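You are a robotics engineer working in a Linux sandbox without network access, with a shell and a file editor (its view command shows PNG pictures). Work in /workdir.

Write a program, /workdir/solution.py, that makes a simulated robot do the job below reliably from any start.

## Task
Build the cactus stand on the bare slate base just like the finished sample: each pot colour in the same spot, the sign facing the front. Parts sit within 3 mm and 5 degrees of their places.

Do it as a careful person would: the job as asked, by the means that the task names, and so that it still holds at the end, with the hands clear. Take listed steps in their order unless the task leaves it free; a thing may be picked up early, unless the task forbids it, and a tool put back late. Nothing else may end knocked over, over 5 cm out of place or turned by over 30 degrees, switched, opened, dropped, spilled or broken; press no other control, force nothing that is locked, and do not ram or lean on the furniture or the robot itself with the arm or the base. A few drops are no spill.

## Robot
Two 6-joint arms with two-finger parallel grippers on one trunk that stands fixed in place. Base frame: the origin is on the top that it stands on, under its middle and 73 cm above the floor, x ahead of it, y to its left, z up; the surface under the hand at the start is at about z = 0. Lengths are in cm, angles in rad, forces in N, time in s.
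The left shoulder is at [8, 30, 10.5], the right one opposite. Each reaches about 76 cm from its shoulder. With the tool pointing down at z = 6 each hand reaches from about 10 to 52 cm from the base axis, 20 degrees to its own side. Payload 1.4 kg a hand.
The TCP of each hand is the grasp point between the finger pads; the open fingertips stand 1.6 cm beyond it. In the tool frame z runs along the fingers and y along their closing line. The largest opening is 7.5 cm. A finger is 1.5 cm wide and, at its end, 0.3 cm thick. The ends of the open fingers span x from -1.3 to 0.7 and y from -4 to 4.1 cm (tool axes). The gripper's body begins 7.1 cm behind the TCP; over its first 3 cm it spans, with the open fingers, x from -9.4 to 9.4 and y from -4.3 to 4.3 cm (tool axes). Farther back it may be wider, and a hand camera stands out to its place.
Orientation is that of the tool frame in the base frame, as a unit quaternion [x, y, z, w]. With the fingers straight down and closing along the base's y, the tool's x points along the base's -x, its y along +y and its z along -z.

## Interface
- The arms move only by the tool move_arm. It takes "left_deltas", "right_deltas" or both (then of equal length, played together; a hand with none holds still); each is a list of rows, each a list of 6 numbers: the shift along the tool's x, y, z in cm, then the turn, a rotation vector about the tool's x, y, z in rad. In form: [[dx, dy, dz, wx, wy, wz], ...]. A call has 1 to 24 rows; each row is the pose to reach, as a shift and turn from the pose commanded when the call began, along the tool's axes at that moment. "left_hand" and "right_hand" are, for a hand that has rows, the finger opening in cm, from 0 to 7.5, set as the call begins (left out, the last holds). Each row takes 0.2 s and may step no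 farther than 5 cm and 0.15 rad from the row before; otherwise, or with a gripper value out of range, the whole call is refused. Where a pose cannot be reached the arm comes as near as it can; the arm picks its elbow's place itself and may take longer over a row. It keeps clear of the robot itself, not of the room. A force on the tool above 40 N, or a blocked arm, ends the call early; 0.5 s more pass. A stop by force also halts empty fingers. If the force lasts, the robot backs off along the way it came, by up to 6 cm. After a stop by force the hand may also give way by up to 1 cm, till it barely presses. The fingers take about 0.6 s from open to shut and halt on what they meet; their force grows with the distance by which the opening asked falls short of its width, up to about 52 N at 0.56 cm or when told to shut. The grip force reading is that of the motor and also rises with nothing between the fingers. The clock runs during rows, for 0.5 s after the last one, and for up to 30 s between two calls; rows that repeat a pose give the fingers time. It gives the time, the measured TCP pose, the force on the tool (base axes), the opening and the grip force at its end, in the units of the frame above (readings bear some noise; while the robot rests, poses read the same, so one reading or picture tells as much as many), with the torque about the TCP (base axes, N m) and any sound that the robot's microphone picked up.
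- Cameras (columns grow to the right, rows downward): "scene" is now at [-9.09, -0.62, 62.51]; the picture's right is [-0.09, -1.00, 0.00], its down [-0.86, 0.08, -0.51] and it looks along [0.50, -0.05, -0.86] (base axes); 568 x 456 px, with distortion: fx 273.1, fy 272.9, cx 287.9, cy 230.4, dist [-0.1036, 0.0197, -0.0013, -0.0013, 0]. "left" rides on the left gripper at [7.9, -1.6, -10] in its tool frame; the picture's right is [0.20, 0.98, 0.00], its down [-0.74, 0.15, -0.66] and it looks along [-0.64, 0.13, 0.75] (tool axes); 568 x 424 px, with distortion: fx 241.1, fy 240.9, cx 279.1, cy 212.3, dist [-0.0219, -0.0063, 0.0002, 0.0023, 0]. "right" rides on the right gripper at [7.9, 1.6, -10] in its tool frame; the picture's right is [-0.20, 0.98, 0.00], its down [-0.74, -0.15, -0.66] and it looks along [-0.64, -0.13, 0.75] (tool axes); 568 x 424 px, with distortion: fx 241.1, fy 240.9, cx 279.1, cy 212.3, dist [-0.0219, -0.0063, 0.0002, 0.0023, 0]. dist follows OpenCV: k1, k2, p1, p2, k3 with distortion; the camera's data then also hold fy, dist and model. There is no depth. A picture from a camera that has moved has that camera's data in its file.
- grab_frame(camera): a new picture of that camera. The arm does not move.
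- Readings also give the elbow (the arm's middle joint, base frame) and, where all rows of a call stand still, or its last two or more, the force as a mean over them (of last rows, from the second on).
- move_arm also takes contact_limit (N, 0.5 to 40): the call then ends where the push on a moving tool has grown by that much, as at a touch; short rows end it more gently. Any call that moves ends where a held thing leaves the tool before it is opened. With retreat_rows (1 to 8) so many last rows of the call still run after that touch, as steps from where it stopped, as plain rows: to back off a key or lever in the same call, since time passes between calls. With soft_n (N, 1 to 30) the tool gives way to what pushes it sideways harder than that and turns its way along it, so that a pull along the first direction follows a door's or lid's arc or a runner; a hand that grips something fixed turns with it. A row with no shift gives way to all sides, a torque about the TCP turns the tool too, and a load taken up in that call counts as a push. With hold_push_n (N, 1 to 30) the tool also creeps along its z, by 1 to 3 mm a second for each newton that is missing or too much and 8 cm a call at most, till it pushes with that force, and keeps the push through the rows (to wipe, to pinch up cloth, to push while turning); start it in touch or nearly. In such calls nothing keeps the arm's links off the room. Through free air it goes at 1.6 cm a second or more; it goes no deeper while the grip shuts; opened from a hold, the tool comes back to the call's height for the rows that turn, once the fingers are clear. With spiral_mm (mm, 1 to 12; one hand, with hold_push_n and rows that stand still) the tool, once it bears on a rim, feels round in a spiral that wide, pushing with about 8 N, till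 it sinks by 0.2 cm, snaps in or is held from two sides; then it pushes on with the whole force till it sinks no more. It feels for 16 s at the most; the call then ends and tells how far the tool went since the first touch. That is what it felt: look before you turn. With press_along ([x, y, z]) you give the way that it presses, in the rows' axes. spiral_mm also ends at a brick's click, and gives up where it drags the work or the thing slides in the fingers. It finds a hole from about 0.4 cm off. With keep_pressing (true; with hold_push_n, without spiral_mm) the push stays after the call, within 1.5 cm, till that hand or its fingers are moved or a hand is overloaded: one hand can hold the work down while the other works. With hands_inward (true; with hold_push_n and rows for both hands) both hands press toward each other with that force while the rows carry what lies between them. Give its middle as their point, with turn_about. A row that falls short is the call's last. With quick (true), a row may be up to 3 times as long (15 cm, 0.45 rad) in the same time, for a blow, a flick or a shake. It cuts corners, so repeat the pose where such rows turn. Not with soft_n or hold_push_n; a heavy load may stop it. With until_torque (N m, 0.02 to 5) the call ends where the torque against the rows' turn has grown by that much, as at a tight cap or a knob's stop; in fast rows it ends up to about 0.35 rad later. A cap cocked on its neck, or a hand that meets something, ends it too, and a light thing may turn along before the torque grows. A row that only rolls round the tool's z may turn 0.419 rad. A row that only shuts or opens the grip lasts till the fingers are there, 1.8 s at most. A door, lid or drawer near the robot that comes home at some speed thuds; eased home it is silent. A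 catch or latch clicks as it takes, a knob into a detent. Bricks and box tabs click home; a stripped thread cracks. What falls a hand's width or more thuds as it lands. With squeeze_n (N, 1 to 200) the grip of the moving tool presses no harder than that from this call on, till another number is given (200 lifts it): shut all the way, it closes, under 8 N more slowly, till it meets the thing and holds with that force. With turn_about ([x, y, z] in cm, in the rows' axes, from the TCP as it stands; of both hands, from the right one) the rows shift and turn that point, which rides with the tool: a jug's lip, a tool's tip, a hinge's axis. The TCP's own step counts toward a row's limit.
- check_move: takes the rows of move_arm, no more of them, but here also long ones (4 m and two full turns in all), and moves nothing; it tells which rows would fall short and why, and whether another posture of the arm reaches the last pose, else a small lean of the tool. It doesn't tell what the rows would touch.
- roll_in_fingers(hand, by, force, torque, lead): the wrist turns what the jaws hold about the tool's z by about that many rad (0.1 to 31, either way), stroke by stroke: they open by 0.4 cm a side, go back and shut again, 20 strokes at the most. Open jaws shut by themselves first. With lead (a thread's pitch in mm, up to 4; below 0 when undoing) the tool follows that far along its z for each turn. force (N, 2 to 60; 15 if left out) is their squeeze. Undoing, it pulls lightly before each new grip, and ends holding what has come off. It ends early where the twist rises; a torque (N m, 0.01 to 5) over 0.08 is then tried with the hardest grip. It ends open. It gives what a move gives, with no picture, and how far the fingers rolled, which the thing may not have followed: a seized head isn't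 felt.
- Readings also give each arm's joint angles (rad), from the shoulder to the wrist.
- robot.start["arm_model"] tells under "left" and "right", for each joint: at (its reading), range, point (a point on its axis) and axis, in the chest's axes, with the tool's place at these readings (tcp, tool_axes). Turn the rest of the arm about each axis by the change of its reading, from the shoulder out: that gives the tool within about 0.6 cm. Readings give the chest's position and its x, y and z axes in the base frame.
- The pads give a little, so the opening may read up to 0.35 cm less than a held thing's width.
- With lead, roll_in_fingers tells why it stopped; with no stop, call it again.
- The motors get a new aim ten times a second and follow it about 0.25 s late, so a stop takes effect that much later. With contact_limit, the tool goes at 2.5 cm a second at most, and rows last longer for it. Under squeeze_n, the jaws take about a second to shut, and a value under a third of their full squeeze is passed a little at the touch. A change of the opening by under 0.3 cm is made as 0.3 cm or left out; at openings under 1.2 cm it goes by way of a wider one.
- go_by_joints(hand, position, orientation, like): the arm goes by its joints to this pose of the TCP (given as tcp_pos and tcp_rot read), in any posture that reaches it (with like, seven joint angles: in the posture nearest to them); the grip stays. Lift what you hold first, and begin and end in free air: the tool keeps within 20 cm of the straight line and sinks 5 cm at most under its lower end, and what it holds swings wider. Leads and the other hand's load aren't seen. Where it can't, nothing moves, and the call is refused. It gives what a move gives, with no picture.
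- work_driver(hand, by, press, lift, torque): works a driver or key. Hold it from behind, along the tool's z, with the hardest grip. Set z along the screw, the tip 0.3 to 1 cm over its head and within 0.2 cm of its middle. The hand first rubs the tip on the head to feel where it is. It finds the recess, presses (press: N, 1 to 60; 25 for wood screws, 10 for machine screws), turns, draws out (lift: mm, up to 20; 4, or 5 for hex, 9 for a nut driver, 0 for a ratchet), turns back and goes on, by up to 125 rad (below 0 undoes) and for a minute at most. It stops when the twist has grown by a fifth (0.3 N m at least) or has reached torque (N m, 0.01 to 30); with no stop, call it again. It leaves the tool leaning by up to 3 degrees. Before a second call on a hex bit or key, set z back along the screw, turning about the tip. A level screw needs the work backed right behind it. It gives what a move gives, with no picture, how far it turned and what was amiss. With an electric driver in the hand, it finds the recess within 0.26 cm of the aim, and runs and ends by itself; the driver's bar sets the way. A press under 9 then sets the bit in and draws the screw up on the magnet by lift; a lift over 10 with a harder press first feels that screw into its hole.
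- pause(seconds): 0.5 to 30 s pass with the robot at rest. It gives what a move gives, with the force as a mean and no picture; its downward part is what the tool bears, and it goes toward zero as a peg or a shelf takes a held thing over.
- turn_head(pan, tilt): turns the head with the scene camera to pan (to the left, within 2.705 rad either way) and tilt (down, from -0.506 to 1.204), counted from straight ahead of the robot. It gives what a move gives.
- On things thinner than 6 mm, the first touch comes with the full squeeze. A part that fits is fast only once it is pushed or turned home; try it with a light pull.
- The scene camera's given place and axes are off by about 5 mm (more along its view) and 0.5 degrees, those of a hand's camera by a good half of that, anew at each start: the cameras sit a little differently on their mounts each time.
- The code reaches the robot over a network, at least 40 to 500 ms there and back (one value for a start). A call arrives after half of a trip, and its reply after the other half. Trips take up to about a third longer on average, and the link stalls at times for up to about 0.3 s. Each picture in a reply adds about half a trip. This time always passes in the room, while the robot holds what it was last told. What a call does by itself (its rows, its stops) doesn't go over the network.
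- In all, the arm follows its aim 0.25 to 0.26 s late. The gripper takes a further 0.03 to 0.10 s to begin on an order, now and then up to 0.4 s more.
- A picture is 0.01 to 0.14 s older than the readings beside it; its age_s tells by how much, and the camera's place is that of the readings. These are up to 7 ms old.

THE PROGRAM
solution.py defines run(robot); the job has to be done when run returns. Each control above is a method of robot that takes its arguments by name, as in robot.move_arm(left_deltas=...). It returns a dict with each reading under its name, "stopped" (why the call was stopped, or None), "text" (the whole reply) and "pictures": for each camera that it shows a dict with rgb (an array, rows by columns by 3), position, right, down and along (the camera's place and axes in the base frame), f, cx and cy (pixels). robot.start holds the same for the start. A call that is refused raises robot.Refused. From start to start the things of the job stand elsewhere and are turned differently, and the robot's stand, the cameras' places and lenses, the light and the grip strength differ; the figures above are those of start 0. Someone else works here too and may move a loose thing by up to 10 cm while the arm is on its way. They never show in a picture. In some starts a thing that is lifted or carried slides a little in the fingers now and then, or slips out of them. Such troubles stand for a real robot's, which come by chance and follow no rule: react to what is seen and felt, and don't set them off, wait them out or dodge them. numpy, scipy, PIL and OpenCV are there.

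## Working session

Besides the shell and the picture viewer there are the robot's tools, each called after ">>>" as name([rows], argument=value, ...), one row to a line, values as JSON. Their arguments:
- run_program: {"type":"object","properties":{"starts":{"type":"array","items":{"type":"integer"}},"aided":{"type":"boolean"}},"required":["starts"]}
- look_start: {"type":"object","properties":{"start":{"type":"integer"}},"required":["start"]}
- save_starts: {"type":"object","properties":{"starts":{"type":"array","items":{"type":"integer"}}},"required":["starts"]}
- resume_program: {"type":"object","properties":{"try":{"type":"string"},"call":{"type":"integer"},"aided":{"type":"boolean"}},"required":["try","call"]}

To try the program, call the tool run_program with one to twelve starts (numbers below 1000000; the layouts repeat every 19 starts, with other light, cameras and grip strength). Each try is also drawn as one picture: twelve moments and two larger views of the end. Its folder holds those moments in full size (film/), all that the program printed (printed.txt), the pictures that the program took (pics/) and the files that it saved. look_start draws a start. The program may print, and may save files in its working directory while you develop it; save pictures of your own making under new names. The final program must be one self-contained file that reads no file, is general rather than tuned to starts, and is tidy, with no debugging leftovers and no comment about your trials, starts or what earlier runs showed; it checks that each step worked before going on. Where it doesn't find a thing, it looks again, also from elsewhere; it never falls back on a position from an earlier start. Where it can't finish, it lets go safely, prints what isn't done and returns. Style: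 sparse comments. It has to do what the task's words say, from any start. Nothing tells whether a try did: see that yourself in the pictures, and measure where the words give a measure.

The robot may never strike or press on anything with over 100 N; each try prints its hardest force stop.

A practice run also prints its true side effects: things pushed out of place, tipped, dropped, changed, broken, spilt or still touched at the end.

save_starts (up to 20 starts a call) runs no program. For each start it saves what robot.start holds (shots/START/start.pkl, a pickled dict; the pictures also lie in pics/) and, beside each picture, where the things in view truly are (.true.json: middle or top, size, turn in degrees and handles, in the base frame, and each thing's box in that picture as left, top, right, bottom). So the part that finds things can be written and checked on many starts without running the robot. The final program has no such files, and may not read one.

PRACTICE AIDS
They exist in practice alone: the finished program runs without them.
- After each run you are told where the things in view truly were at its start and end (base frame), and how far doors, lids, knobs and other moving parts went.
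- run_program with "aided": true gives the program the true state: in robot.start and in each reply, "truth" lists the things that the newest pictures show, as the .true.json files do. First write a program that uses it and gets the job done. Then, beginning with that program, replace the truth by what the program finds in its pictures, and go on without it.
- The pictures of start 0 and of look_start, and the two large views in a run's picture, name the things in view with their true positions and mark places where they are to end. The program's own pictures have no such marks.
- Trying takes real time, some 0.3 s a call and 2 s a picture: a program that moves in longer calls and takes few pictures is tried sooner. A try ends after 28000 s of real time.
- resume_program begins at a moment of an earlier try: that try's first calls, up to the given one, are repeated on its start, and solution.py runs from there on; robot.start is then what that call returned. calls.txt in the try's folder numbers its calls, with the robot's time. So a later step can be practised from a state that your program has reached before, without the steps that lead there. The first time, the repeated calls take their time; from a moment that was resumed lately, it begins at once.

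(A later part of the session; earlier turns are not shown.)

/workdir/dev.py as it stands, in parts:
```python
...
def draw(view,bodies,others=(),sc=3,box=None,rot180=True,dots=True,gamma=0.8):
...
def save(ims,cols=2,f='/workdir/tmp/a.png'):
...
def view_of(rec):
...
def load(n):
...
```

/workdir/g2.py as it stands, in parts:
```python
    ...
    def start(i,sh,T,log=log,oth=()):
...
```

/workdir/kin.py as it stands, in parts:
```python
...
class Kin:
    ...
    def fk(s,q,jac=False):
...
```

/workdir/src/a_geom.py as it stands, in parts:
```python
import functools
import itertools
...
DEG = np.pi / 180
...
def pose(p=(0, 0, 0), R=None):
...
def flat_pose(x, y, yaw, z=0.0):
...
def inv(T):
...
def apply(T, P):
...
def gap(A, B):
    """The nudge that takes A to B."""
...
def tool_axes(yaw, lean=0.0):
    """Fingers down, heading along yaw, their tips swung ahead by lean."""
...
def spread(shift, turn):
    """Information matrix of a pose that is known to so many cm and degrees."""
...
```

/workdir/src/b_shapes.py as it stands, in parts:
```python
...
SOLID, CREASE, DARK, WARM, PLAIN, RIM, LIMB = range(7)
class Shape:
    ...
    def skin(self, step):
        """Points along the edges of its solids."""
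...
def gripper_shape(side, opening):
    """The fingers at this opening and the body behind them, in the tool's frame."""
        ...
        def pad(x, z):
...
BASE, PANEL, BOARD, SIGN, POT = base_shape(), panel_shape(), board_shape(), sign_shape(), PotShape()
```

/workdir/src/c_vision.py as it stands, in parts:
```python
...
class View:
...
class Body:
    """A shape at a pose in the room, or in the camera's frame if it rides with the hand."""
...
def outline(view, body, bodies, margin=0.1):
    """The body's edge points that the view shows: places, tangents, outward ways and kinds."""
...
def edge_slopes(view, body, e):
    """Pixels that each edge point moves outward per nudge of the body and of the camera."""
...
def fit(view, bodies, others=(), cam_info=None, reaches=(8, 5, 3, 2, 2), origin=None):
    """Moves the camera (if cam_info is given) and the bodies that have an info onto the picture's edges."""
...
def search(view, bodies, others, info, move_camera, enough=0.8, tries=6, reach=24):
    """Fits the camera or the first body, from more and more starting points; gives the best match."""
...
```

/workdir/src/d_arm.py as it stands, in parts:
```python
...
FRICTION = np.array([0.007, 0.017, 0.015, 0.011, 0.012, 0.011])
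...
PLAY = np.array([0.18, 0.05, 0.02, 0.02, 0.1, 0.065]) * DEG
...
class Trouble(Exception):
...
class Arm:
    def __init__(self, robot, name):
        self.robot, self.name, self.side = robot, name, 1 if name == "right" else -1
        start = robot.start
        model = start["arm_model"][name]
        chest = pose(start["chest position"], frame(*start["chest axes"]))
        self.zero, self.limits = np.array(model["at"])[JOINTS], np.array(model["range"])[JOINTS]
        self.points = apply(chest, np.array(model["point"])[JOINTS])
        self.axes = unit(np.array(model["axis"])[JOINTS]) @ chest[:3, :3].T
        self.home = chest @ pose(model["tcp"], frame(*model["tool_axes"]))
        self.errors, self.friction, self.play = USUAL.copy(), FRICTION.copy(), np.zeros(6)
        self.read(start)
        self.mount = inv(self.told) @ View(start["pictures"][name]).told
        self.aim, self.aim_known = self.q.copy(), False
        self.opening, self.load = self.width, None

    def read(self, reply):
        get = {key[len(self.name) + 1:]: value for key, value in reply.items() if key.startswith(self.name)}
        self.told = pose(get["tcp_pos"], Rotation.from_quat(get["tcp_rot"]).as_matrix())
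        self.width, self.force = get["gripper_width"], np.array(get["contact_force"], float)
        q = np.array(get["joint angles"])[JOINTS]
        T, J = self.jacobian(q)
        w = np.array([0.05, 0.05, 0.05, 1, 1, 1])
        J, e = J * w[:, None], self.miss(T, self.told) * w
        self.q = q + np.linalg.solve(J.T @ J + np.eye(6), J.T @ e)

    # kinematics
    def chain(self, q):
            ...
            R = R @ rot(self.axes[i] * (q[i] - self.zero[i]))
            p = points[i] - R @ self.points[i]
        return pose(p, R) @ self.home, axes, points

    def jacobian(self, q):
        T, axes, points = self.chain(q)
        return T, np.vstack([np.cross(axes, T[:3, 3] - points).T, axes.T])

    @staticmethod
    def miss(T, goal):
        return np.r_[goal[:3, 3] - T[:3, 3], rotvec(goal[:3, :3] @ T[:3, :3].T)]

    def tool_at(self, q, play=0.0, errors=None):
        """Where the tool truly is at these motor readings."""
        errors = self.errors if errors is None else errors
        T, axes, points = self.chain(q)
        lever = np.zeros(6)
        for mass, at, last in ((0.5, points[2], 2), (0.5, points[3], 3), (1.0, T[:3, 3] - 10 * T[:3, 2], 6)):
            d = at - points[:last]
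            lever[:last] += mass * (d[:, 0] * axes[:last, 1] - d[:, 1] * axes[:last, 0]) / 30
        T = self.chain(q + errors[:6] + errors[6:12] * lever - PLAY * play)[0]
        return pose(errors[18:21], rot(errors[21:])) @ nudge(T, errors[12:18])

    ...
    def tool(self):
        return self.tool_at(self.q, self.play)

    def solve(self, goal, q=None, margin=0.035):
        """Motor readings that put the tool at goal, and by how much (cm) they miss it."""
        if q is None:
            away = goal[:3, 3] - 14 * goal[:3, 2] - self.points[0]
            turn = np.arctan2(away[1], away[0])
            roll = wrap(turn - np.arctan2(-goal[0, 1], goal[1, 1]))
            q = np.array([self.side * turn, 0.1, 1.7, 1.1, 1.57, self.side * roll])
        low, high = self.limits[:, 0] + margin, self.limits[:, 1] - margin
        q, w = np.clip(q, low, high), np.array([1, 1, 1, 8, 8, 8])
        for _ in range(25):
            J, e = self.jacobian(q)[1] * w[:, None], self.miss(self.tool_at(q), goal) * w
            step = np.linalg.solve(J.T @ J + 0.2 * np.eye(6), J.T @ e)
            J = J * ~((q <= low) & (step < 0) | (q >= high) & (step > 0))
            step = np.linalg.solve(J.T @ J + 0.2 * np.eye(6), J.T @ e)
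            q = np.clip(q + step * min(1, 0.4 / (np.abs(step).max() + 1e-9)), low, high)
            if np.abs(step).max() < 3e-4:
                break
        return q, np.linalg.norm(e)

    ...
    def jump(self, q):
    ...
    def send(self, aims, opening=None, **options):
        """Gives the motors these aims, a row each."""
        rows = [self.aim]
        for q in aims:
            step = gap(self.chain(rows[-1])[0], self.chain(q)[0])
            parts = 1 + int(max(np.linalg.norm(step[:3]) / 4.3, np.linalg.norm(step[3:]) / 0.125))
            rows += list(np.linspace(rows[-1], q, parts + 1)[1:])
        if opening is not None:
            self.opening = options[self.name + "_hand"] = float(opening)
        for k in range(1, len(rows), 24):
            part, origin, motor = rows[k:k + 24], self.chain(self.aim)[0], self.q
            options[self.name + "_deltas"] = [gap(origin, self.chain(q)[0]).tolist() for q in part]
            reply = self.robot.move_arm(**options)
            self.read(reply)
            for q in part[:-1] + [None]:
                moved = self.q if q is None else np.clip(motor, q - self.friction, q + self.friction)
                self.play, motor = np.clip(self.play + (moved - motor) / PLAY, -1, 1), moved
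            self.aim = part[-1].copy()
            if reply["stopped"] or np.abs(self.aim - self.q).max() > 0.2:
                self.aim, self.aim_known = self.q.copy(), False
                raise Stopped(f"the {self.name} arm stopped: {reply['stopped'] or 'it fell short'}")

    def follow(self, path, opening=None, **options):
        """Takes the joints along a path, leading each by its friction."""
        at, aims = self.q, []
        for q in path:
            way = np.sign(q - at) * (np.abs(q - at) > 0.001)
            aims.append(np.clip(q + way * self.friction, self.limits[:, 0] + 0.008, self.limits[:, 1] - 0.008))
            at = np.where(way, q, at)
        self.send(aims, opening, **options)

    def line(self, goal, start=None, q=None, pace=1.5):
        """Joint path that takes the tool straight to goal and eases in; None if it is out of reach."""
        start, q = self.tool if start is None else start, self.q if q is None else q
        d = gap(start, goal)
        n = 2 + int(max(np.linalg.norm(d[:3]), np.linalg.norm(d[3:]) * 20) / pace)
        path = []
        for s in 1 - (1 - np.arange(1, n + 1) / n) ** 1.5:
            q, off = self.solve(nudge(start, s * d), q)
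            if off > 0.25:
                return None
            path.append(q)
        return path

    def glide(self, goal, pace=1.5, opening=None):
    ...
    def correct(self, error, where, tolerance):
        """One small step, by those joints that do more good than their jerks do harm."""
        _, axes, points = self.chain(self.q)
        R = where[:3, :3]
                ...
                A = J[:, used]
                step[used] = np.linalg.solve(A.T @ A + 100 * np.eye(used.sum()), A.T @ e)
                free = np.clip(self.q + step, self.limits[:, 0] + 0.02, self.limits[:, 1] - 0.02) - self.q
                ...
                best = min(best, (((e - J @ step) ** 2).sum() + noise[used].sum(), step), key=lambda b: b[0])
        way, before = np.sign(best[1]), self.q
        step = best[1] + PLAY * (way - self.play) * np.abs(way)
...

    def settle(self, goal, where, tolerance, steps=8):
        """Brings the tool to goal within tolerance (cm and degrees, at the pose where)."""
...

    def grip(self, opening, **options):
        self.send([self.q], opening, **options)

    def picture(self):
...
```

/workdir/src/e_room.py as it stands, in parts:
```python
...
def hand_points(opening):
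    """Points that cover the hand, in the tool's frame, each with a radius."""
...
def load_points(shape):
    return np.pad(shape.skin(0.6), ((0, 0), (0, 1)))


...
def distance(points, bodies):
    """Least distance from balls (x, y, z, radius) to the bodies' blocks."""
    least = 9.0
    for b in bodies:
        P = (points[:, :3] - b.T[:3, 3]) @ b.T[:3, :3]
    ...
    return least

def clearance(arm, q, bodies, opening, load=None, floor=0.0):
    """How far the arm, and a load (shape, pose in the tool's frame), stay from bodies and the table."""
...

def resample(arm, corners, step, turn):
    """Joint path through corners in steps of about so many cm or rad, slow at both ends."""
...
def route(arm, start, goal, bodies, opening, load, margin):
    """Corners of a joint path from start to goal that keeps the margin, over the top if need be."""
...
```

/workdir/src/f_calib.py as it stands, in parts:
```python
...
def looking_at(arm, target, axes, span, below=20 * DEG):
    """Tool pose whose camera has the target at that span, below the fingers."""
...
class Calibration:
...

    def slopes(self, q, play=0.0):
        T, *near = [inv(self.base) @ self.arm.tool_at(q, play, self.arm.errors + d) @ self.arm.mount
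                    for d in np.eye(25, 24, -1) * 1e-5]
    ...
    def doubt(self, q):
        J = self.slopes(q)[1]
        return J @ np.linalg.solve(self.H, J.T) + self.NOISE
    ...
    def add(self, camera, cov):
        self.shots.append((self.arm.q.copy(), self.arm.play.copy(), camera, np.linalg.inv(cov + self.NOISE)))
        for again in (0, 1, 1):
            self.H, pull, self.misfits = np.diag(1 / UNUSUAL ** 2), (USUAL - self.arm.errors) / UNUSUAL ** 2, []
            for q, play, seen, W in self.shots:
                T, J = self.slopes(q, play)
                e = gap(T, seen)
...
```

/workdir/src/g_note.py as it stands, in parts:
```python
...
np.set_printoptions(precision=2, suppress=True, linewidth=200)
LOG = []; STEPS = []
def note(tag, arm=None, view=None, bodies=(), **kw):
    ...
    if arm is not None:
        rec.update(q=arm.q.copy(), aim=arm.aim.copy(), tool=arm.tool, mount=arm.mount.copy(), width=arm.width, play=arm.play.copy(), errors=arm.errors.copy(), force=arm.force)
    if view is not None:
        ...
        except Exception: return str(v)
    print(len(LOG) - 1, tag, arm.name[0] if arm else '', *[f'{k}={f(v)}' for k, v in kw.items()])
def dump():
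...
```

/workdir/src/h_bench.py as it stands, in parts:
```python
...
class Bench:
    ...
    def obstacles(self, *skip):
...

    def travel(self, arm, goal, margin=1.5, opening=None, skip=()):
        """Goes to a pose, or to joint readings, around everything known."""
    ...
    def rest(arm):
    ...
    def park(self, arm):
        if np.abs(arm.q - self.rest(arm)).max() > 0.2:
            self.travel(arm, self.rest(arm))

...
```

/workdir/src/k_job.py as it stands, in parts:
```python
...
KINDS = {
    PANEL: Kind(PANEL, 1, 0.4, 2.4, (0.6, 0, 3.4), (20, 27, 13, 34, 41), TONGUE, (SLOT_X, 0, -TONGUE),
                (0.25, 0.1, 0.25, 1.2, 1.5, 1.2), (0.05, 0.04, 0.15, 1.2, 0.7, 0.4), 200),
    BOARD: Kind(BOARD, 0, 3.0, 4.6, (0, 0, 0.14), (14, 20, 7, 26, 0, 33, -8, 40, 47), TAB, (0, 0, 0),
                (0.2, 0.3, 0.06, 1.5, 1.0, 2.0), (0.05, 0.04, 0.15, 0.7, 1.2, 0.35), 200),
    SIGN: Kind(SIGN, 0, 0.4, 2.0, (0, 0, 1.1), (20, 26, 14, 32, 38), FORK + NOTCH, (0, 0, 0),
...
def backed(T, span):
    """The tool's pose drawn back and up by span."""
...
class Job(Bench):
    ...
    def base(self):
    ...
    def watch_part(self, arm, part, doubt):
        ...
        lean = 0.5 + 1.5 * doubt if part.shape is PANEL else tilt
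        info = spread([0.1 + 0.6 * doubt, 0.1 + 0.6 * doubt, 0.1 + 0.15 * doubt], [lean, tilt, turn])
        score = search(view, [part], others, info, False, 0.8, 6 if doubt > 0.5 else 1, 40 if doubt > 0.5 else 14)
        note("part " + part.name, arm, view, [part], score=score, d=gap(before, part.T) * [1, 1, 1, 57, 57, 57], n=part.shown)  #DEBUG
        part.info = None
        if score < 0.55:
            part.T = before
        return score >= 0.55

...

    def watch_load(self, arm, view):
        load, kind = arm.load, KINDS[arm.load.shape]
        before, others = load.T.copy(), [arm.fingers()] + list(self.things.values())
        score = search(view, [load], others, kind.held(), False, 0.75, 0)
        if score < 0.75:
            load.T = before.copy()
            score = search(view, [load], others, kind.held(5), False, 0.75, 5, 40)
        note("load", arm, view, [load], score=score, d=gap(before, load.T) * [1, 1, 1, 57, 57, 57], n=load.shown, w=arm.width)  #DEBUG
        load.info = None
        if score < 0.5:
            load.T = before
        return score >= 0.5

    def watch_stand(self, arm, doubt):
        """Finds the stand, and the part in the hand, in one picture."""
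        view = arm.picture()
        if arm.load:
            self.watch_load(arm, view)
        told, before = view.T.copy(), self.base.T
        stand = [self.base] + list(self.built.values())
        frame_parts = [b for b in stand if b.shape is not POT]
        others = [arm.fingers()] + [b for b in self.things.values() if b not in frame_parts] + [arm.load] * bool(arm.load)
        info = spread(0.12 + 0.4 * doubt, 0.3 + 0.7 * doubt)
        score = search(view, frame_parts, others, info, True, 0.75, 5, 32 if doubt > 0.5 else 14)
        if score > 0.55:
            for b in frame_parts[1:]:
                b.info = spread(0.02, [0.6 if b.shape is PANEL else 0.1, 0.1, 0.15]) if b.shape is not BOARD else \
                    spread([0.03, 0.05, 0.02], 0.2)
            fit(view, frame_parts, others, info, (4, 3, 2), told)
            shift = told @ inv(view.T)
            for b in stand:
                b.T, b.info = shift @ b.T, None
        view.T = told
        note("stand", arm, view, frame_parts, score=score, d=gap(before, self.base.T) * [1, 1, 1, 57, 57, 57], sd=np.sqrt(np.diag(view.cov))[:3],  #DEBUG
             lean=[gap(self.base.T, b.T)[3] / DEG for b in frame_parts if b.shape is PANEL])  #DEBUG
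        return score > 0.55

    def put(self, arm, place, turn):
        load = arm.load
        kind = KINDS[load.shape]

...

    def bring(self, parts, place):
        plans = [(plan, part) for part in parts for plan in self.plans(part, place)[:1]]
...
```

```bash
cd /workdir; python - <<'E'
s=open('src/g_note.py').read()
s=s.replace("for k, v in kw.items()])","for k, v in kw.items()], file=OUT, flush=True)").replace("LOG = []; STEPS = []","LOG = []; STEPS = []; OUT = open('log.txt', 'w')")
open('src/g_note.py','w').write(s)
E
cat >> dev.py <<'E'
def shape_of(n):
    for k,s in (('base',BASE),('panel',PANEL),('board',BOARD),('sign',SIGN)):
        if n.startswith(k): return s
    return POT
def scene_of(rec):
    v=view_of(rec); G=Body(gripper_shape(1 if rec['arm']=='right' else -1,round(rec['width'],2)),inv(rec['mount']),rides=True)
    bs=[Body(shape_of(n),T.copy(),rides=r,name=n) for n,T,r,_,_ in rec['bodies']]
    if rec.get('load') and not any(b.rides for b in bs): bs.append(Body(shape_of(rec['load'][0]),rec['load'][1].copy(),rides=True,name=rec['load'][0]))
    return v,bs,G
def show(L,idx,sc=2,cols=2,box='auto',dots=True):
    ims=[]
    for i in idx:
        v,bs,G=scene_of(L[i]); im=draw(v,bs,[G],sc=sc,box=box,dots=dots); cv2.putText(im,str(i),(5,20),0,.7,(255,255,0),2); ims.append(im)
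    save(ims,cols)
E
cat > sh.py <<'E'
exec(open('/workdir/dev.py').read())
# usage: sh.py run sc cols idx... (negative sc: no dots)
show(load(sys.argv[1]),[int(a) for a in sys.argv[4:]],abs(float(sys.argv[2])),int(sys.argv[3]),dots=float(sys.argv[2])>0)
E
sed -n '20,48p' runs/011_start0/printed.txt | cut -c1-170; python sh.py 011 2.2 3 23 24 27 30 106 113
```

```text
12 calibrate r score=1. misfits=[2.12,4.18,3.04,2.38]
13 calibrate r score=0.95 misfits=[1.91,4.55,4.19,3.12,3.16]
14 calibrate r score=0.91 misfits=[2.06,3.73,4.56,3.14,3.73,2.16]
15 calibrate r score=0.88 misfits=[1.85,3.99,4.4,3.18,3.81,2.32,1.9]
16 calibrate r score=0.91 misfits=[1.85,4.34,4.42,2.56,3.68,2.96,2.2,2.49]
[-0.56 -0.32  0.74  2.31  0.91 -0.49  0.    0.42 -0.25  1.34  1.96 -2.6 ] [ 0.1   0.01 -0.13 -0.   -0.   -0.    0.86  0.16 -0.11  0.   -0.    0.01]
17 plan ('panel', 1) panel 1 l cost=0. lean=20. turn=0.
18 part panel 1 l score=0.57 d=[-0.06,0.17,-0.11,0.08,-0.07,-0.32] n=327.
19 part panel 1 l score=0.57 d=[0.01,0.02,-0.09,0.24,-0.03,0.18] n=285.
20 settle l k=2. e=[-0.14,-0.03,-0.08,-0.46,0.74,0.01]
21 part panel 1 l score=0.51 d=[0.06,0.05,-0.02,0.11,0.03,0.09] n=252.
22 settle l k=1. e=[-0.06,-0.,-0.23,-0.42,0.56,-0.39]
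23 grip l w=0.33 e=[-0.09,-0.03,-0.22,-0.42,0.56,-0.39] f=[-1.1,0.7,-0.9]
24 load l score=0.61 d=[0.06,-0.,-0.25,0.15,1.31,0.07] n=134. w=0.33
25 load l score=0.67 d=[-0.21,-0.06,-0.29,-1.32,4.3,0.1] n=176. w=0.33
26 stand l score=0.98 d=[0.34,0.28,0.07,0.2,0.26,0.41] sd=[0.05,0.03,0.02] lean=[]
27 load l score=0.81 d=[0.2,0.04,0.56,1.7,-6.78,-0.09] n=172. w=0.33
28 stand l score=0.97 d=[-0.29,-0.12,-0.02,-0.05,0.22,-0.46] sd=[0.04,0.03,0.03] lean=[]
29 settle l k=0. e=[-0.62,-0.46,-0.3,-2.19,6.45,-0.43]
30 settle l k=8. e=[0.09,-0.04,-0.06,0.82,-0.1,-0.3]
31 load l score=0.72 d=[-0.09,-0.02,-0.47,-1.07,4.77,-0.01] n=152. w=0.33
32 stand l score=0.98 d=[-0.05,-0.03,-0.06,0.03,-0.05,-0.] sd=[0.04,0.02,0.02] lean=[]
33 settle l k=0. e=[0.19,-0.04,0.42,1.94,-4.91,-0.26]
34 settle l k=3. e=[-0.06,0.02,0.17,0.23,-0.19,-0.01]
35 load l score=0.75 d=[-0.04,-0.01,0.,-0.19,0.24,-0.06] n=175. w=0.33
36 stand l score=0.98 d=[0.09,0.,0.04,-0.05,-0.07,-0.11] sd=[0.04,0.02,0.02] lean=[]
37 settle l k=0. e=[0.09,0.04,0.21,0.37,-0.49,-0.06]
38 settle l k=6. e=[0.06,0.01,-0.02,0.55,-0.29,-0.17]
39 load l score=0.72 d=[-0.01,-0.01,-0.01,-0.09,0.09,-0.07] n=175. w=0.33Traceback (most recent call last):
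  File "/workdir/sh.py", line 3, in <module>
    show(load(sys.argv[1]),[int(a) for a in sys.argv[4:]],abs(float(sys.argv[2])),int(sys.argv[3]),dots=float(sys.argv[2])>0)
    ~~~~^^^^^^^^^^^^^^^^^^^^^^^^^^^^^^^^^^^^^^^^^^^^^^^^^^^^^^^^^^^^^^^^^^^^^^^^^^^^^^^^^^^^^^^^^^^^^^^^^^^^^^^^^^^^^^^^^^^^^
  File "<string>", line 86, in show
  File "<string>", line 79, in scene_of
  File "<string>", line 68, in view_of
KeyError: 'rgb'
```

View /workdir/tmp/a.png

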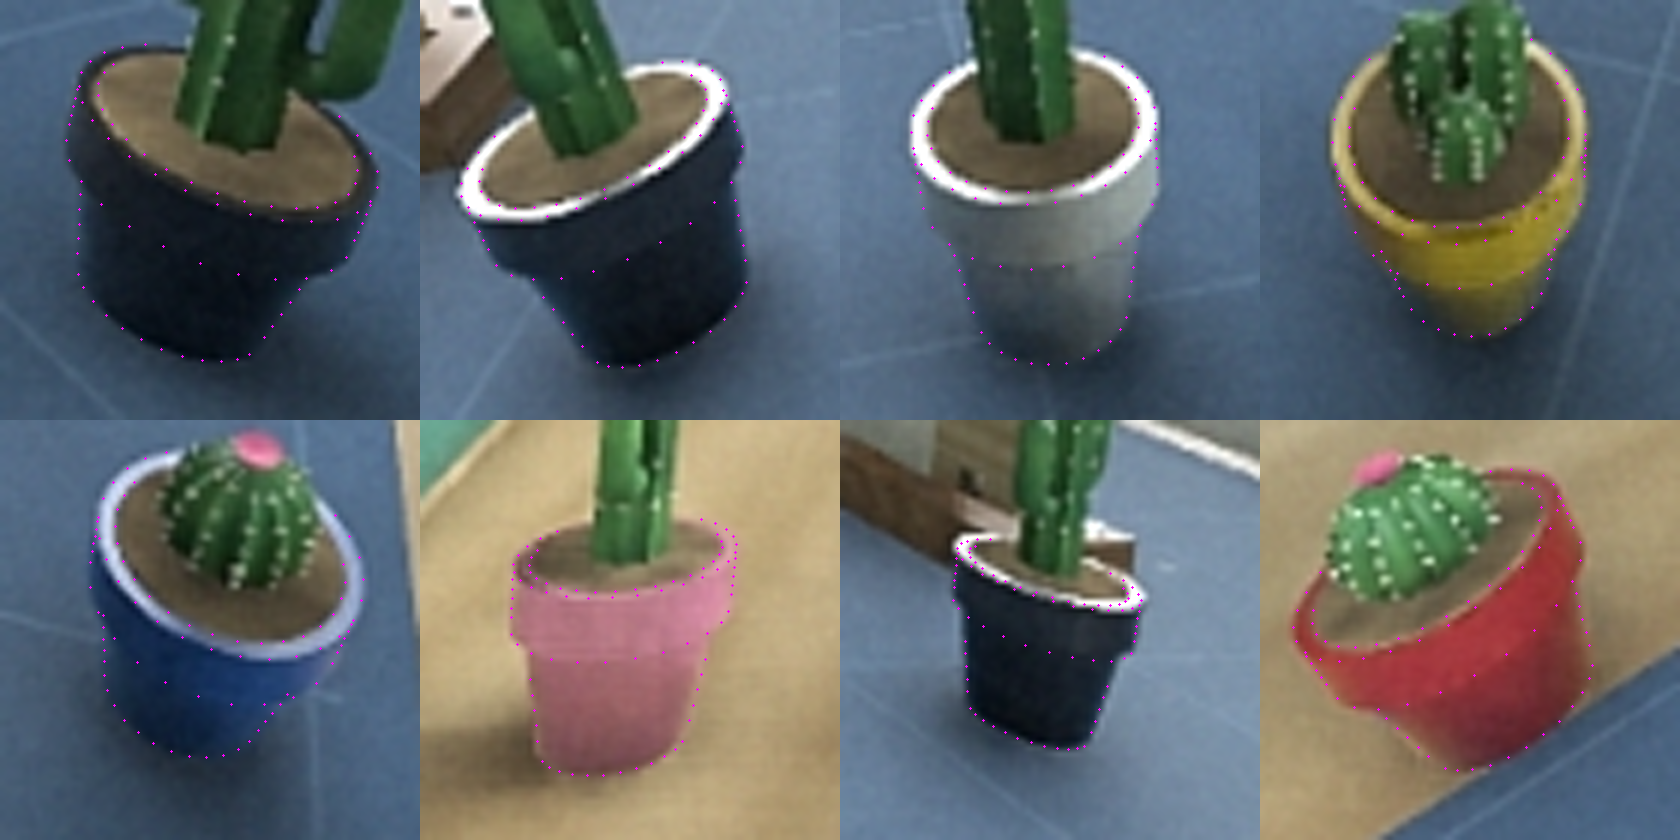

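```bash
cd /workdir; python sh.py 011 3.3 5 18 21 24 27 106
```

```text
(no output)
```

View /workdir/tmp/a.png

```text
read_image /workdir/tmp/a.png failed: ret.returncode=1, ret.stderr=b'convert: the picture is 5615x927 pixels; each side may be at most 4096\n'
```

```bash
cd /workdir; cat >> dev.py <<'E'
def show(L,idx,sc=2,cols=2,box='auto',dots=True):
    ims=[]
    for i in idx:
        v,bs,G=scene_of(L[i]); im=draw(v,bs,[G],sc=sc,box=box,dots=dots); cv2.putText(im,str(i),(5,20),0,.7,(255,255,0),2); ims.append(im)
    H=max(i.shape[0] for i in ims); rows=[np.hstack([np.pad(m,((0,H-m.shape[0]),(0,4),(0,0))) for m in ims[k:k+cols]]) for k in range(0,len(ims),cols)]
    W=max(r.shape[1] for r in rows); im=np.vstack([np.pad(r,((0,0),(0,W-r.shape[1]),(0,0))) for r in rows]); s=min(1,1700/W,1400/im.shape[0])
    cv2.imwrite('/workdir/tmp/a.png',cv2.resize(im,None,fx=s,fy=s,interpolation=cv2.INTER_AREA)[...,::-1])
E
python sh.py 011 3.3 5 18 21 24 27 105
```

```text
(no output)
```

View /workdir/tmp/a.png

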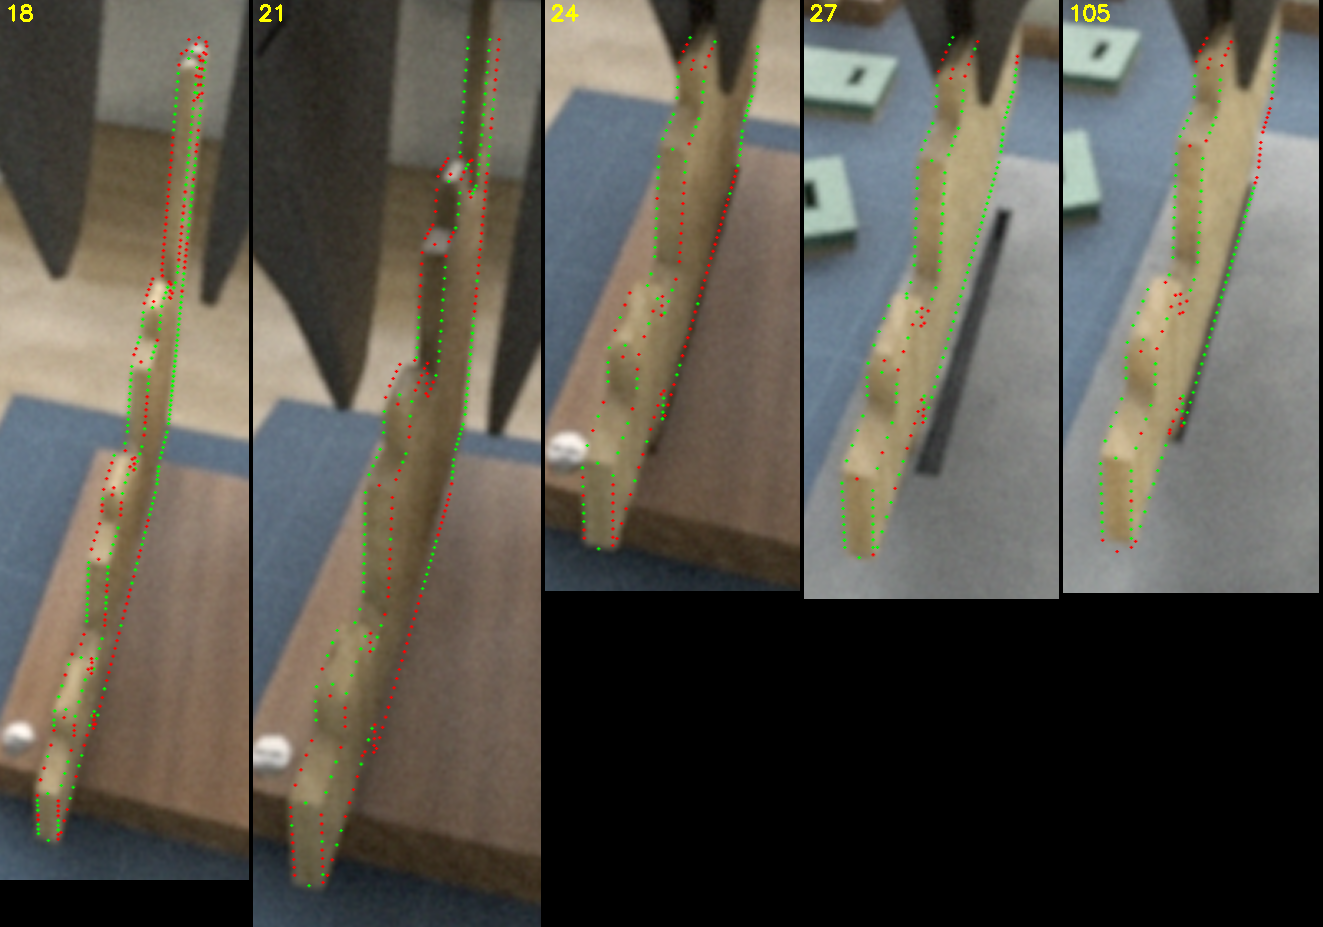

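```bash
cd /workdir; cat > t1.py <<'E'
import pickle,numpy as np
from kin import *
np.set_printoptions(precision=3,suppress=True,linewidth=200)
rec,st=pickle.load(open('runs/009_start5/log.pkl','rb'))
for h in ('right','left'):
    K=Kin(st,h); rr=[x for x in rec if x[0]==h and x[1]=='r']; X=[];Y=[];D=[];qp=None
    for _,_,c,r in rr:
        q=np.array(r[h+'_joint angles'])[[0,1,3,4,5,6]]; T,J=K.fk(q,True); J[:3]/=100
        X.append(c-q); Y.append(J.T@np.r_[r[h+'_contact_force'],r[h+'_wrist_torque']]); D.append(q*0 if qp is None else np.sign(q-qp)*(abs(q-qp)>.0025)); qp=q
    X,Y,D=map(np.array,(X,Y,D))
    for j in range(6):
        A=np.c_[X[:,j],np.sign(X[:,j]),np.ones(len(X))]; c=np.linalg.lstsq(A,Y[:,j],rcond=None)[0]; c1=np.polyfit(X[:,j],Y[:,j],1)
        print(h,j,c,(Y[:,j]-A@c).std().round(3),c1,(Y[:,j]-np.polyval(c1,X[:,j])).std().round(3))
S=pickle.load(open('runs/011_start0/steps.pkl','rb')); want=np.array([s[1] for s in S]); got=np.array([s[2] for s in S]); off=np.array([s[3] for s in S])
for j in range(6):
    u=want[:,j]!=0; print(j,u.sum(),'want',np.abs(want[u,j]).mean()*1e3,'bias',(((got-want)*np.sign(want))[u,j]).mean()*1e3,'sd',((got-want)[u,j]).std()*1e3,'idle sd',got[~u,j].std()*1e3,'lag',np.abs(off-got)[u,j].mean()*1e3)
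E
python t1.py
```

```text
right 0 [-21.684  -0.107   0.002] 0.182 [-36.301   0.001] 0.186
right 1 [-18.46    0.323   0.198] 0.544 [-1.114  0.234] 0.548
right 2 [-28.31   -0.708  -0.218] 0.62 [-72.326  -0.215] 0.654
right 3 [35.009 -0.4   -0.06 ] 0.843 [ 4.123 -0.078] 0.851
right 4 [-7.307  0.027 -0.016] 0.16 [-5.269 -0.017] 0.16
right 5 [-0.743 -0.045  0.013] 0.109 [-4.995  0.012] 0.11
left 0 [-16.195  -0.078   0.036] 0.216 [-28.016   0.038] 0.219
left 1 [-51.253   0.788   0.247] 0.576 [-7.777  0.305] 0.597
left 2 [-46.188  -0.433  -0.216] 0.679 [-73.666  -0.269] 0.69
left 3 [-41.401   0.498   0.08 ] 0.771 [-3.875  0.074] 0.782
left 4 [-3.118 -0.025 -0.015] 0.137 [-5.066 -0.014] 0.137
left 5 [ 5.862 -0.107 -0.007] 0.108 [-3.379 -0.003] 0.113
0 6 want 36.34464819326708 bias 1.254011185840731 sd 2.1282131553050436 idle sd 1.1012345629928209 lag 4.768501875067277
1 21 want 7.667196577049264 bias -1.4273241033202926 sd 3.79777927093741 idle sd 0.9122520212013298 lag 25.528885492938503
2 0 want nan bias nan sd nan idle sd 1.411924721183661 lag nan
3 10 want 7.799034839286026 bias 0.09516379836212625 sd 3.163617394502635 idle sd 1.443926549305289 lag 11.39144989683163
4 38 want 17.52101140797229 bias -0.41289474676701665 sd 4.297221970364007 idle sd 1.6572369013970891 lag 16.99229509635763
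5 56 want 6.213540311085973 bias 0.2291863353953286 sd 2.307269773443255 idle sd 1.6244860076741787 lag 11.562064898322404/workdir/t1.py:16: RuntimeWarning: Mean of empty slice.
  u=want[:,j]!=0; print(j,u.sum(),'want',np.abs(want[u,j]).mean()*1e3,'bias',(((got-want)*np.sign(want))[u,j]).mean()*1e3,'sd',((got-want)[u,j]).std()*1e3,'idle sd',got[~u,j].std()*1e3,'lag',np.abs(off-got)[u,j].mean()*1e3)
numpy/_core/_methods.py:144: RuntimeWarning: invalid value encountered in scalar divide
  ret = ret.dtype.type(ret / rcount)
numpy/_core/_methods.py:222: RuntimeWarning: Degrees of freedom <= 0 for slice
  ret = _var(a, axis=axis, dtype=dtype, out=out, ddof=ddof,
numpy/_core/_methods.py:180: RuntimeWarning: invalid value encountered in divide
  arrmean = um.true_divide(arrmean, div, out=arrmean,
numpy/_core/_methods.py:214: RuntimeWarning: invalid value encountered in scalar divide
  ret = ret.dtype.type(ret / rcount)
```

```bash
cd /workdir; python - <<'E'
s=open('src/d_arm.py').read()
s=s.replace('''        self.aim, self.aim_known = self.q.copy(), False
        self.opening''','''        self.aim, self.aim_known = self.motor.copy(), False
        self.lens = View(start["pictures"][name])
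        self.opening''')
s=s.replace("        self.q = q + np.linalg.solve(J.T @ J + np.eye(6), J.T @ e)\n",'''        self.motor = q + np.linalg.solve(J.T @ J + np.eye(6), J.T @ e)
        self.torque = np.array(get["wrist_torque"])  #DEBUG

    @property
    def q(self):
        """The joints' angles, which trail the motors' by their play."""
        return self.motor - PLAY * self.play
''')
s=s.replace('''    def tool_at(self, q, play=0.0, errors=None):
        """Where the tool truly is at these motor readings."""''','''    def tool_at(self, q, errors=None):
        """Where the tool truly is at these joint angles."""''').replace(" * lever - PLAY * play)[0]"," * lever)[0]").replace("self.tool_at(self.q, self.play)","self.tool_at(self.q)")
s=s.replace('"""Motor readings that put','"""Joint angles that put')
s=s.replace("self.chain(self.aim)[0], self.q\n","self.chain(self.aim)[0], self.motor\n").replace("moved = self.q if q is None","moved = self.motor if q is None")
s=s.replace('''np.abs(self.aim - self.q).max() > 0.2:
                self.aim, self.aim_known = self.q.copy(), False''','''np.abs(self.aim - self.motor).max() > 0.25:
                self.aim, self.aim_known = self.motor.copy(), False''')
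a=s.index("    def follow("); b=s.index("    def line(")
s=s[:a]+'''    def follow(self, path, opening=None, **options):
        """Takes the joints along a path, leading each by its play and friction."""
        at, motor, aims = self.q, self.motor, []
        for q in path:
            way = np.sign(q - at) * (np.abs(q - at) > 0.0015)
            at, motor = np.where(way, q, at), np.where(way, q + way * PLAY, motor)
            aims.append(np.clip(motor + way * self.friction, self.limits[:, 0] + 0.008, self.limits[:, 1] - 0.008))
        self.send(aims, opening, **options)

'''+s[b:]
a=s.index("        way, before = np.sign(best[1])"); b=s.index("    def settle(")
s=s[:a]+'''        self.step(best[1])

    def step(self, step):
        way, before, idle = np.sign(step), self.motor, 0.6 * (self.aim - self.motor)
        step = step + PLAY * (way - self.play) * np.abs(way)
        self.send([before + np.where(way, step + way * self.friction, np.clip(idle, -self.friction / 2, self.friction / 2))])
        lag = (self.aim - self.motor) * way
        learn = np.where((self.motor - before) * way > 0.0015, 0.15, 0.5) * np.abs(way)
        self.friction = np.clip(self.friction + learn * (lag - self.friction), 0.6 * FRICTION, 1.6 * FRICTION)
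        STEPS.append((self.name, step, self.motor - before, self.aim - before, idle))  #DEBUG

'''+s[b:]
s=s.replace("A.T @ A + 100 * np.eye(used.sum())","A.T @ A + 2500 * np.eye(used.sum())").replace("self.send([self.q], opening, **options)","self.send([self.motor], opening, **options)")
s+='''
    def as_body(self):
        """The hand and forearm where they are now, as something to keep clear of and to see past."""
        T = self.tool
        S = copy.copy(gripper_shape(self.side, round(self.width, 2)))
        balls = arm_points(self, self.q, self.width, None)
        balls = balls[(balls[:, 3] > 1) | (np.arange(len(balls)) % 7 == 0)]
        P = apply(inv(T), balls[:, :3])
        S.blocks = np.c_[P, P, np.maximum(balls[:, 3], 1.0)]
        S.radius = np.linalg.norm(P - S.centre, axis=1).max() + 4
        return Body(S, T)
'''
open('src/d_arm.py','w').write(s)
s=open('src/a_geom.py').read(); s=s.replace("import functools","import copy\nimport functools"); open('src/a_geom.py','w').write(s)

s=open('src/e_room.py').read()
a=s.index("def clearance("); b=s.index("def resample(")
s=s[:a]+'''def arm_points(arm, q, opening, load):
    """Balls that cover the hand, the forearm and a load (shape, pose in the tool's frame)."""
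    T, joints = arm.tool_at(q), arm.chain(q)[2]
    balls = hand_points(round(opening, 1))
    if load is not None:
        balls = np.vstack([balls, np.pad(apply(load[1], load_points(load[0])), ((0, 0), (0, 1)))])
    links = np.vstack([np.linspace(joints[2], joints[3], 8), (joints[3] + joints[4]) / 2, joints[4]])
    return np.vstack([np.c_[apply(T, balls[:, :3]), balls[:, 3]], np.c_[links, np.full(len(links), 4.0)]])


def clearance(arm, q, bodies, opening, load=None, floor=0.0):
    balls = arm_points(arm, q, opening, load)
    return min(distance(balls, bodies), (balls[:, 2] - balls[:, 3]).min() - floor)


'''+s[b:]
s=s.replace("    return np.pad(shape.skin(0.6), ((0, 0), (0, 1)))","    return shape.skin(0.6)")
s=s.replace("    least = 9.0\n","    least = 6.0\n")
open('src/e_room.py','w').write(s)

s=open('src/f_calib.py').read()
s=s.replace("def slopes(self, q, play=0.0):","def slopes(self, q):").replace("tool_at(q, play, self.arm.errors + d)","tool_at(q, self.arm.errors + d)").replace("(self.arm.q.copy(), self.arm.play.copy(), camera,","(self.arm.q, camera,").replace("for q, play, seen, W in","for q, seen, W in").replace("self.slopes(q, play)","self.slopes(q)")
open('src/f_calib.py','w').write(s)

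s=open('src/h_bench.py').read()
a=s.index("    def travel("); b=s.index("    @staticmethod\n    def rest")
s=s[:a]+'''    def other(self, arm):
        return self.arms[arm is self.left]

    def travel(self, arm, goal, margin=1.5, opening=None, alone=True):
        """Goes to joint angles around everything known; if alone, the other arm is parked first."""
        if alone:
            self.park(self.other(arm))
        load = arm.load and (arm.load.shape, arm.mount @ arm.load.T)
        bodies = self.obstacles() + [self.other(arm).as_body()]
        corners = route(arm, arm.q, goal, bodies, max(arm.width, opening or 0), load, margin)
        if corners is None:
            raise Trouble(f"no free way for the {arm.name} hand")
        if not arm.aim_known:
            arm.jump(arm.motor)
        arm.follow(resample(arm, corners, *((2.5, 0.09) if load else (3.5, 0.11))), opening)

    def vantage(self, arm, subjects, spans, hiders=(), margin=2.5):
        """Joint angles at which the camera, with open fingers, tells most about where the subjects are."""
        partner = self.other(arm).as_body()
        fingers = Body(gripper_shape(arm.side, 7.5), inv(arm.mount), rides=True)
        scene = list(dict.fromkeys([fingers, partner, *subjects, *hiders, *self.things.values()]))
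        centre = np.mean([apply(b.T, b.shape.centre) for b in subjects], 0)
        away, view, best = centre - arm.points[0], copy.copy(arm.lens), (np.inf, None)
        for turn, lean, span in itertools.product(range(-100, 101, 20), (15, 30, 45), spans):
            axes = tool_axes(np.arctan2(away[1], away[0]) + turn * DEG, lean * DEG)
            q, off = arm.solve(looking_at(arm, centre, axes, span, 16 * DEG), margin=0.08)
            if off > 3 or clearance(arm, q, self.obstacles(), 7.5, floor=3) < margin \\
                    or clearance(arm, q, [partner], 7.5) < 5:
                continue
            view.T, cost = arm.tool_at(q) @ arm.mount, 0.002 * np.abs(q - arm.q).max()
            for b in subjects:
                e = outline(view, b, scene, 0.5)
                J = edge_slopes(view, b, e)[0] * (np.minimum(e["size"] / 3, 1.5) * np.where(e["kind"] == CREASE, 0.2, 1))[:, None] ** 0.5
                doubt = np.diag(np.linalg.inv(J.T @ J + spread(1, 10)))
                cost += np.sqrt(doubt[:3].sum() + 16 * doubt[3:].sum() * (b.shape is not POT))
            best = min(best, (cost, q), key=lambda b: b[0])
        return best[1]

'''+s[b:]
s=s.replace("self.travel(arm, self.rest(arm))","self.travel(arm, self.rest(arm), 2.0, alone=False)")
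open('src/h_bench.py','w').write(s)

s=open('src/k_job.py').read()
a=s.index("    def watch_load("); b=s.index("    def bring(")
s=s[:a]+'''    def watch_load(self, arm, view):
        load, kind = arm.load, KINDS[arm.load.shape]
        before, others = load.T.copy(), [arm.fingers()] + list(self.things.values())
        edge_on = kind.width < 1
        score = search(view, [load], others, kind.held(0.1 if edge_on else 1), False, 0.75, 0)
        if score < 0.75 and not edge_on:
            load.T = before.copy()
            score = search(view, [load], others, kind.held(5), False, 0.75, 5, 40)
        note("load", arm, view, [load], score=score, d=gap(before, load.T) * [1, 1, 1, 57, 57, 57], n=load.shown, w=arm.width)  #DEBUG
        load.info = None
        if score < 0.4:
            load.T = before
        return score >= 0.4

    def frame_parts(self):
        return [self.base] + [b for b in self.built.values() if b.shape is not POT]

    def find_stand(self, view, hiders, doubt):
        """Moves the view to where it must be to show the stand so."""
        told, parts = view.T.copy(), self.frame_parts()
        others = hiders + [b for b in self.things.values() if b not in parts]
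        info = spread(0.12 + 0.4 * doubt, 0.3 + 0.7 * doubt)
        score = search(view, parts, others, info, True, 0.75, 5, 32 if doubt > 0.5 else 14)
        if score > 0.55:
            for b in parts[1:]:
                b.info = spread(0.02, [0.6 if b.shape is PANEL else 0.1, 0.1, 0.15]) if b.shape is not BOARD else \\
                    spread([0.03, 0.05, 0.02], 0.2)
            fit(view, parts, others, info, (4, 3, 2), told)
            for b in parts:
                b.info = None
        self.score = score  #DEBUG
        return score > 0.55

    def watch_stand(self, arm, doubt, view=None):
        """Finds the stand, and the part in the hand, in one picture."""
        view = view or arm.picture()
        if arm.load:
            self.watch_load(arm, view)
        told, before = arm.tool @ arm.mount, self.base.T
        view.T = told.copy()
        found = self.find_stand(view, [arm.fingers()] + [arm.load] * bool(arm.load), doubt)
        if found:
            shift = told @ inv(view.T)
            for b in [self.base, *self.built.values()]:
                b.T = shift @ b.T
        view.T = told
        note("stand", arm, view, self.frame_parts(), score=self.score, d=gap(before, self.base.T) * [1, 1, 1, 57, 57, 57], sd=np.sqrt(np.diag(view.cov))[:3],  #DEBUG
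             lean=[gap(self.base.T, b.T)[3] / DEG for b in self.frame_parts() if b.shape is PANEL])  #DEBUG
        return found

    def held(self, arm):
        return Body(arm.load.shape, arm.tool @ arm.mount @ arm.load.T, name=arm.load.name)

    def watch_aside(self, arm):
        """The other hand's camera finds the part that this one sees only edge-on."""
        helper, part = self.other(arm), self.held(arm)
        view, before = helper.picture(), part.T.copy()
        hiders = [helper.fingers(), arm.as_body()]
        if not self.find_stand(view, hiders + [part], 1.0):
            return False
        others = hiders + list(self.things.values())
        score = search(view, [part], others, KINDS[part.shape].held(3), False, 0.75, 4)
        note("aside", helper, view, [part] + self.frame_parts(), score=score, s2=self.score, d=gap(before, part.T) * [1, 1, 1, 57, 57, 57], sd=np.sqrt(np.diag(part.cov))[:3], n=part.shown)  #DEBUG
        if score > 0.55:
            arm.load.T = inv(arm.tool @ arm.mount) @ part.T
        return score > 0.55

    def put(self, arm, place, turn):
        load, helper = arm.load, self.other(arm)
        kind = KINDS[load.shape]
        aside = kind.width < 1

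        def seat(rise=0.0):
            return self.seat(place) @ flat_pose(0, 0, turn, rise)

        def goal(rise):
            return seat(rise) @ inv(arm.mount @ load.T)

        def entry(rise):
            return seat(rise) @ pose(kind.entry)

        def error():
            return arm.error(goal(0), entry(0))

        def look(doubt=0.1):
            view = arm.picture()
            found = self.watch_stand(arm, doubt, view)
            if found and aside and self.watch_aside(arm):
                self.watch_load(arm, view)
            return found

        def above(rise):
            """The pose from which the shoulder alone brings the part down onto its rim."""
            q = arm.solve(goal(kind.depth), arm.q)[0]
            _, axes, points = arm.chain(q)
            q[1] += rise / np.cross(axes[1], entry(0)[:3, 3] - points[1])[2]
            return arm.tool_at(q)

        def sink(by):
            _, axes, points = arm.chain(arm.q)
            return -by / np.cross(axes[1], entry(0)[:3, 3] - points[1])[2] * np.eye(6)[1]

        self.travel(arm, arm.solve(goal(kind.depth + 1.5))[0])
        if not self.watch_stand(arm, 1.0):
            raise Trouble("the stand isn't where it was")
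        if aside:
            q = self.vantage(helper, [self.held(arm), self.base], (24, 30, 36))
            self.travel(helper, q, 2.5, 7.5, alone=False)
            self.watch_aside(arm)
        for attempt in range(4):
            arm.glide(above(0.3), 0.7)
            for _ in range(3):
                look()
                if arm.settle(above(0.2), entry(kind.depth), np.array(kind.put) * 1.3, 0) < 1:
                    break
                arm.settle(above(0.2), entry(kind.depth), kind.put)
            for push in (0.3, 0.3, 0.3):
                friction = arm.friction.copy()
                arm.step(sink(-error()[2] - kind.depth + push if push == 0 else 0.45))
                arm.friction = friction
                note("down", arm, e=error() * [1, 1, 1, 57, 57, 57], f=arm.force, off=(arm.aim - arm.motor) * 1000)  #DEBUG
                if -error()[2] < kind.depth - 0.3:
                    break
            look()
            note("rim", arm, e=error() * [1, 1, 1, 57, 57, 57])  #DEBUG
            if -error()[2] < kind.depth - 0.2:
                for rise in (kind.depth * 0.3, -0.2):
                    arm.follow(arm.line(goal(rise), pace=0.3))
                    note("down", arm, want=rise, e=error() * [1, 1, 1, 57, 57, 57], f=arm.force)  #DEBUG
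                look()
                note("in", arm, e=error() * [1, 1, 1, 57, 57, 57])  #DEBUG
                if -error()[2] < 0.15:
                    break
        else:
            raise Trouble(f"the {load.name} doesn't go in")
        part = Body(load.shape, seat(), name=load.name)
        arm.grip(kind.width + 1.2)
        arm.load = None
        self.things[part.name] = self.built[place] = part
        arm.glide(backed(arm.tool, 1.0), 0.5)
        self.travel(arm, arm.solve(backed(arm.tool, 3.0), arm.q)[0], 0.3)
        self.watch_stand(arm, 0.3)

'''+s[b:]
s=s.replace('''        info = spread([0.1 + 0.6 * doubt, 0.1 + 0.6 * doubt, 0.1 + 0.15 * doubt], [lean, tilt, turn])
        score = search(view, [part], others, info, False, 0.8, 6 if doubt > 0.5 else 1, 40 if doubt > 0.5 else 14)''','''        info = spread([0.1 + 0.6 * doubt, 0.1 + 0.6 * doubt, 0.1 + 0.15 * doubt], [lean, tilt, turn])
        need = 0.4 if KINDS[part.shape].width < 1 else 0.55
        score = search(view, [part], others, info, False, need + 0.25, 6 if doubt > 0.5 else 1, 40 if doubt > 0.5 else 14)''').replace('''        if score < 0.55:
            part.T = before
        return score >= 0.55''','''        if score < need:
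            part.T = before
        return score >= need''')
open('src/k_job.py','w').write(s)
s=open('src/g_note.py').read()
s=s.replace("force=arm.force)","force=arm.force, torque=arm.torque, motor=arm.motor.copy())")
open('src/g_note.py','w').write(s)
E
python mk.py x_truth.py e6.py
```

```text
(no output)
```

>>> run_program(starts=[0], aided=true)

```text
start 0: the program ran to its end; ended at 143 s after 104 calls; force stops 0; side effects: cs side0 is still touched; picture: runs/012_start0/film.png
truly, at the start (base frame, cm): bare slate base middle [25.5, -10.6, 0.8], turned -88.0 degrees; stepped side panel middle [44.8, 9.5, 7.2], turned -90.0 degrees; stepped side panel middle [44.8, 4.5, 7.2], turned -90.0 degrees; plant shelf board middle [8.3, -7.2, 0.4], turned 98.0 degrees; plant shelf board middle [26.4, 5.5, 0.4], turned -59.0 degrees; plant shelf board middle [34.9, 7.5, 0.4], turned -84.0 degrees; red-potted cactus middle [19.4, -23.7, 1.5], turned -116.0 degrees; pink-potted cactus middle [15.0, -17.7, 2.3], turned -87.0 degrees; yellow-potted cactus middle [28.0, -26.0, 1.7], turned -133.0 degrees; blue-potted cactus middle [30.2, -30.9, 1.5], turned -61.0 degrees; black-potted cactus middle [37.3, -18.5, 2.3], turned -165.0 degrees; white-potted cactus middle [35.6, -27.3, 2.0], turned -75.0 degrees; little shop sign middle [41.5, -7.5, 1.7], turned -90.0 degrees; white eaves frame middle [42.3, 25.5, 0.4], turned -90.0 degrees; gold finial middle [41.6, 35.5, 1.3], turned 90.0 degrees; glazed roof middle [27.3, 26.0, 3.2], turned -90.0 degrees
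truly, at the end (base frame, cm): bare slate base middle [25.5, -10.6, 0.8], turned -88.0 degrees; stepped side panel middle [25.3, -4.9, 8.4], turned -88.0 degrees; stepped side panel middle [44.8, 4.5, 7.2], turned -90.0 degrees; plant shelf board middle [8.3, -7.2, 0.4], turned 98.0 degrees; plant shelf board middle [26.4, 5.5, 0.4], turned -59.0 degrees; plant shelf board middle [34.9, 7.5, 0.4], turned -84.0 degrees; red-potted cactus middle [19.4, -23.7, 1.5], turned -116.0 degrees; pink-potted cactus middle [15.0, -17.7, 2.3], turned -87.0 degrees; yellow-potted cactus middle [28.0, -26.0, 1.7], turned -133.0 degrees; blue-potted cactus middle [30.2, -30.9, 1.5], turned -61.0 degrees; black-potted cactus middle [37.3, -18.5, 2.3], turned -165.0 degrees; white-potted cactus middle [35.6, -27.3, 2.0], turned -75.0 degrees; little shop sign middle [41.5, -7.5, 1.7], turned -90.0 degrees; orange crate kit middle [32.3, -43.0, 0.9], turned -88.0 degrees; green cactus kit middle [24.3, -43.0, 0.9], turned -88.0 degrees; finished sample stand middle [54.6, -27.9, 7.5], turned -116.0 degrees
truly, parts that move: brown mailer left inner wall turns from 90 (shut) to 0 (open) degrees: 0 at the start, 0 to 0 on the way, 0 at the end; brown mailer left lid wing turns from 90 (shut) to 0 (open) degrees: 0 at the start, 0 to 0 on the way, 0 at the end; brown mailer left back ear turns from 90 (shut) to 0 (open) degrees: 0 at the start, 0 to 0 on the way, 0 at the end
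other green cactus kit [24.3, -43.0, 0.9] [7.5, 4.5, 1.8] -88.0
other brick plinth [29.5, 42.0, 1.0] [13.2, 14.8, 2.0] -90.0
other orange crate kit [32.3, -43.0, 0.9] [8.5, 5.0, 1.7] -88.0
other white eaves frame [42.3, 25.5, 0.4] [12.4, 12.4, 0.8] -90.0
other gold finial [41.6, 35.5, 1.3] [1.2, 1.2, 2.5] 90.0
other glazed roof [27.3, 26.0, 3.2] [9.9, 9.9, 6.4] -90.0
[-1.17 -0.01  0.21  2.52 -2.77  2.93  0.    0.26  0.24  0.26  1.72 -1.2 ] [ 0.08 -0.02 -0.02  0.   -0.   -0.    1.08  0.54 -0.04  0.   -0.   -0.  ]
[-0.59 -0.4   0.75  2.34  0.84 -0.52  0.    0.41 -0.22  1.38  2.27 -2.33] [ 0.11 -0.   -0.13 -0.   -0.   -0.    0.88  0.16 -0.11  0.   -0.    0.01]
TROUBLE the panel 1 doesn't go in
```

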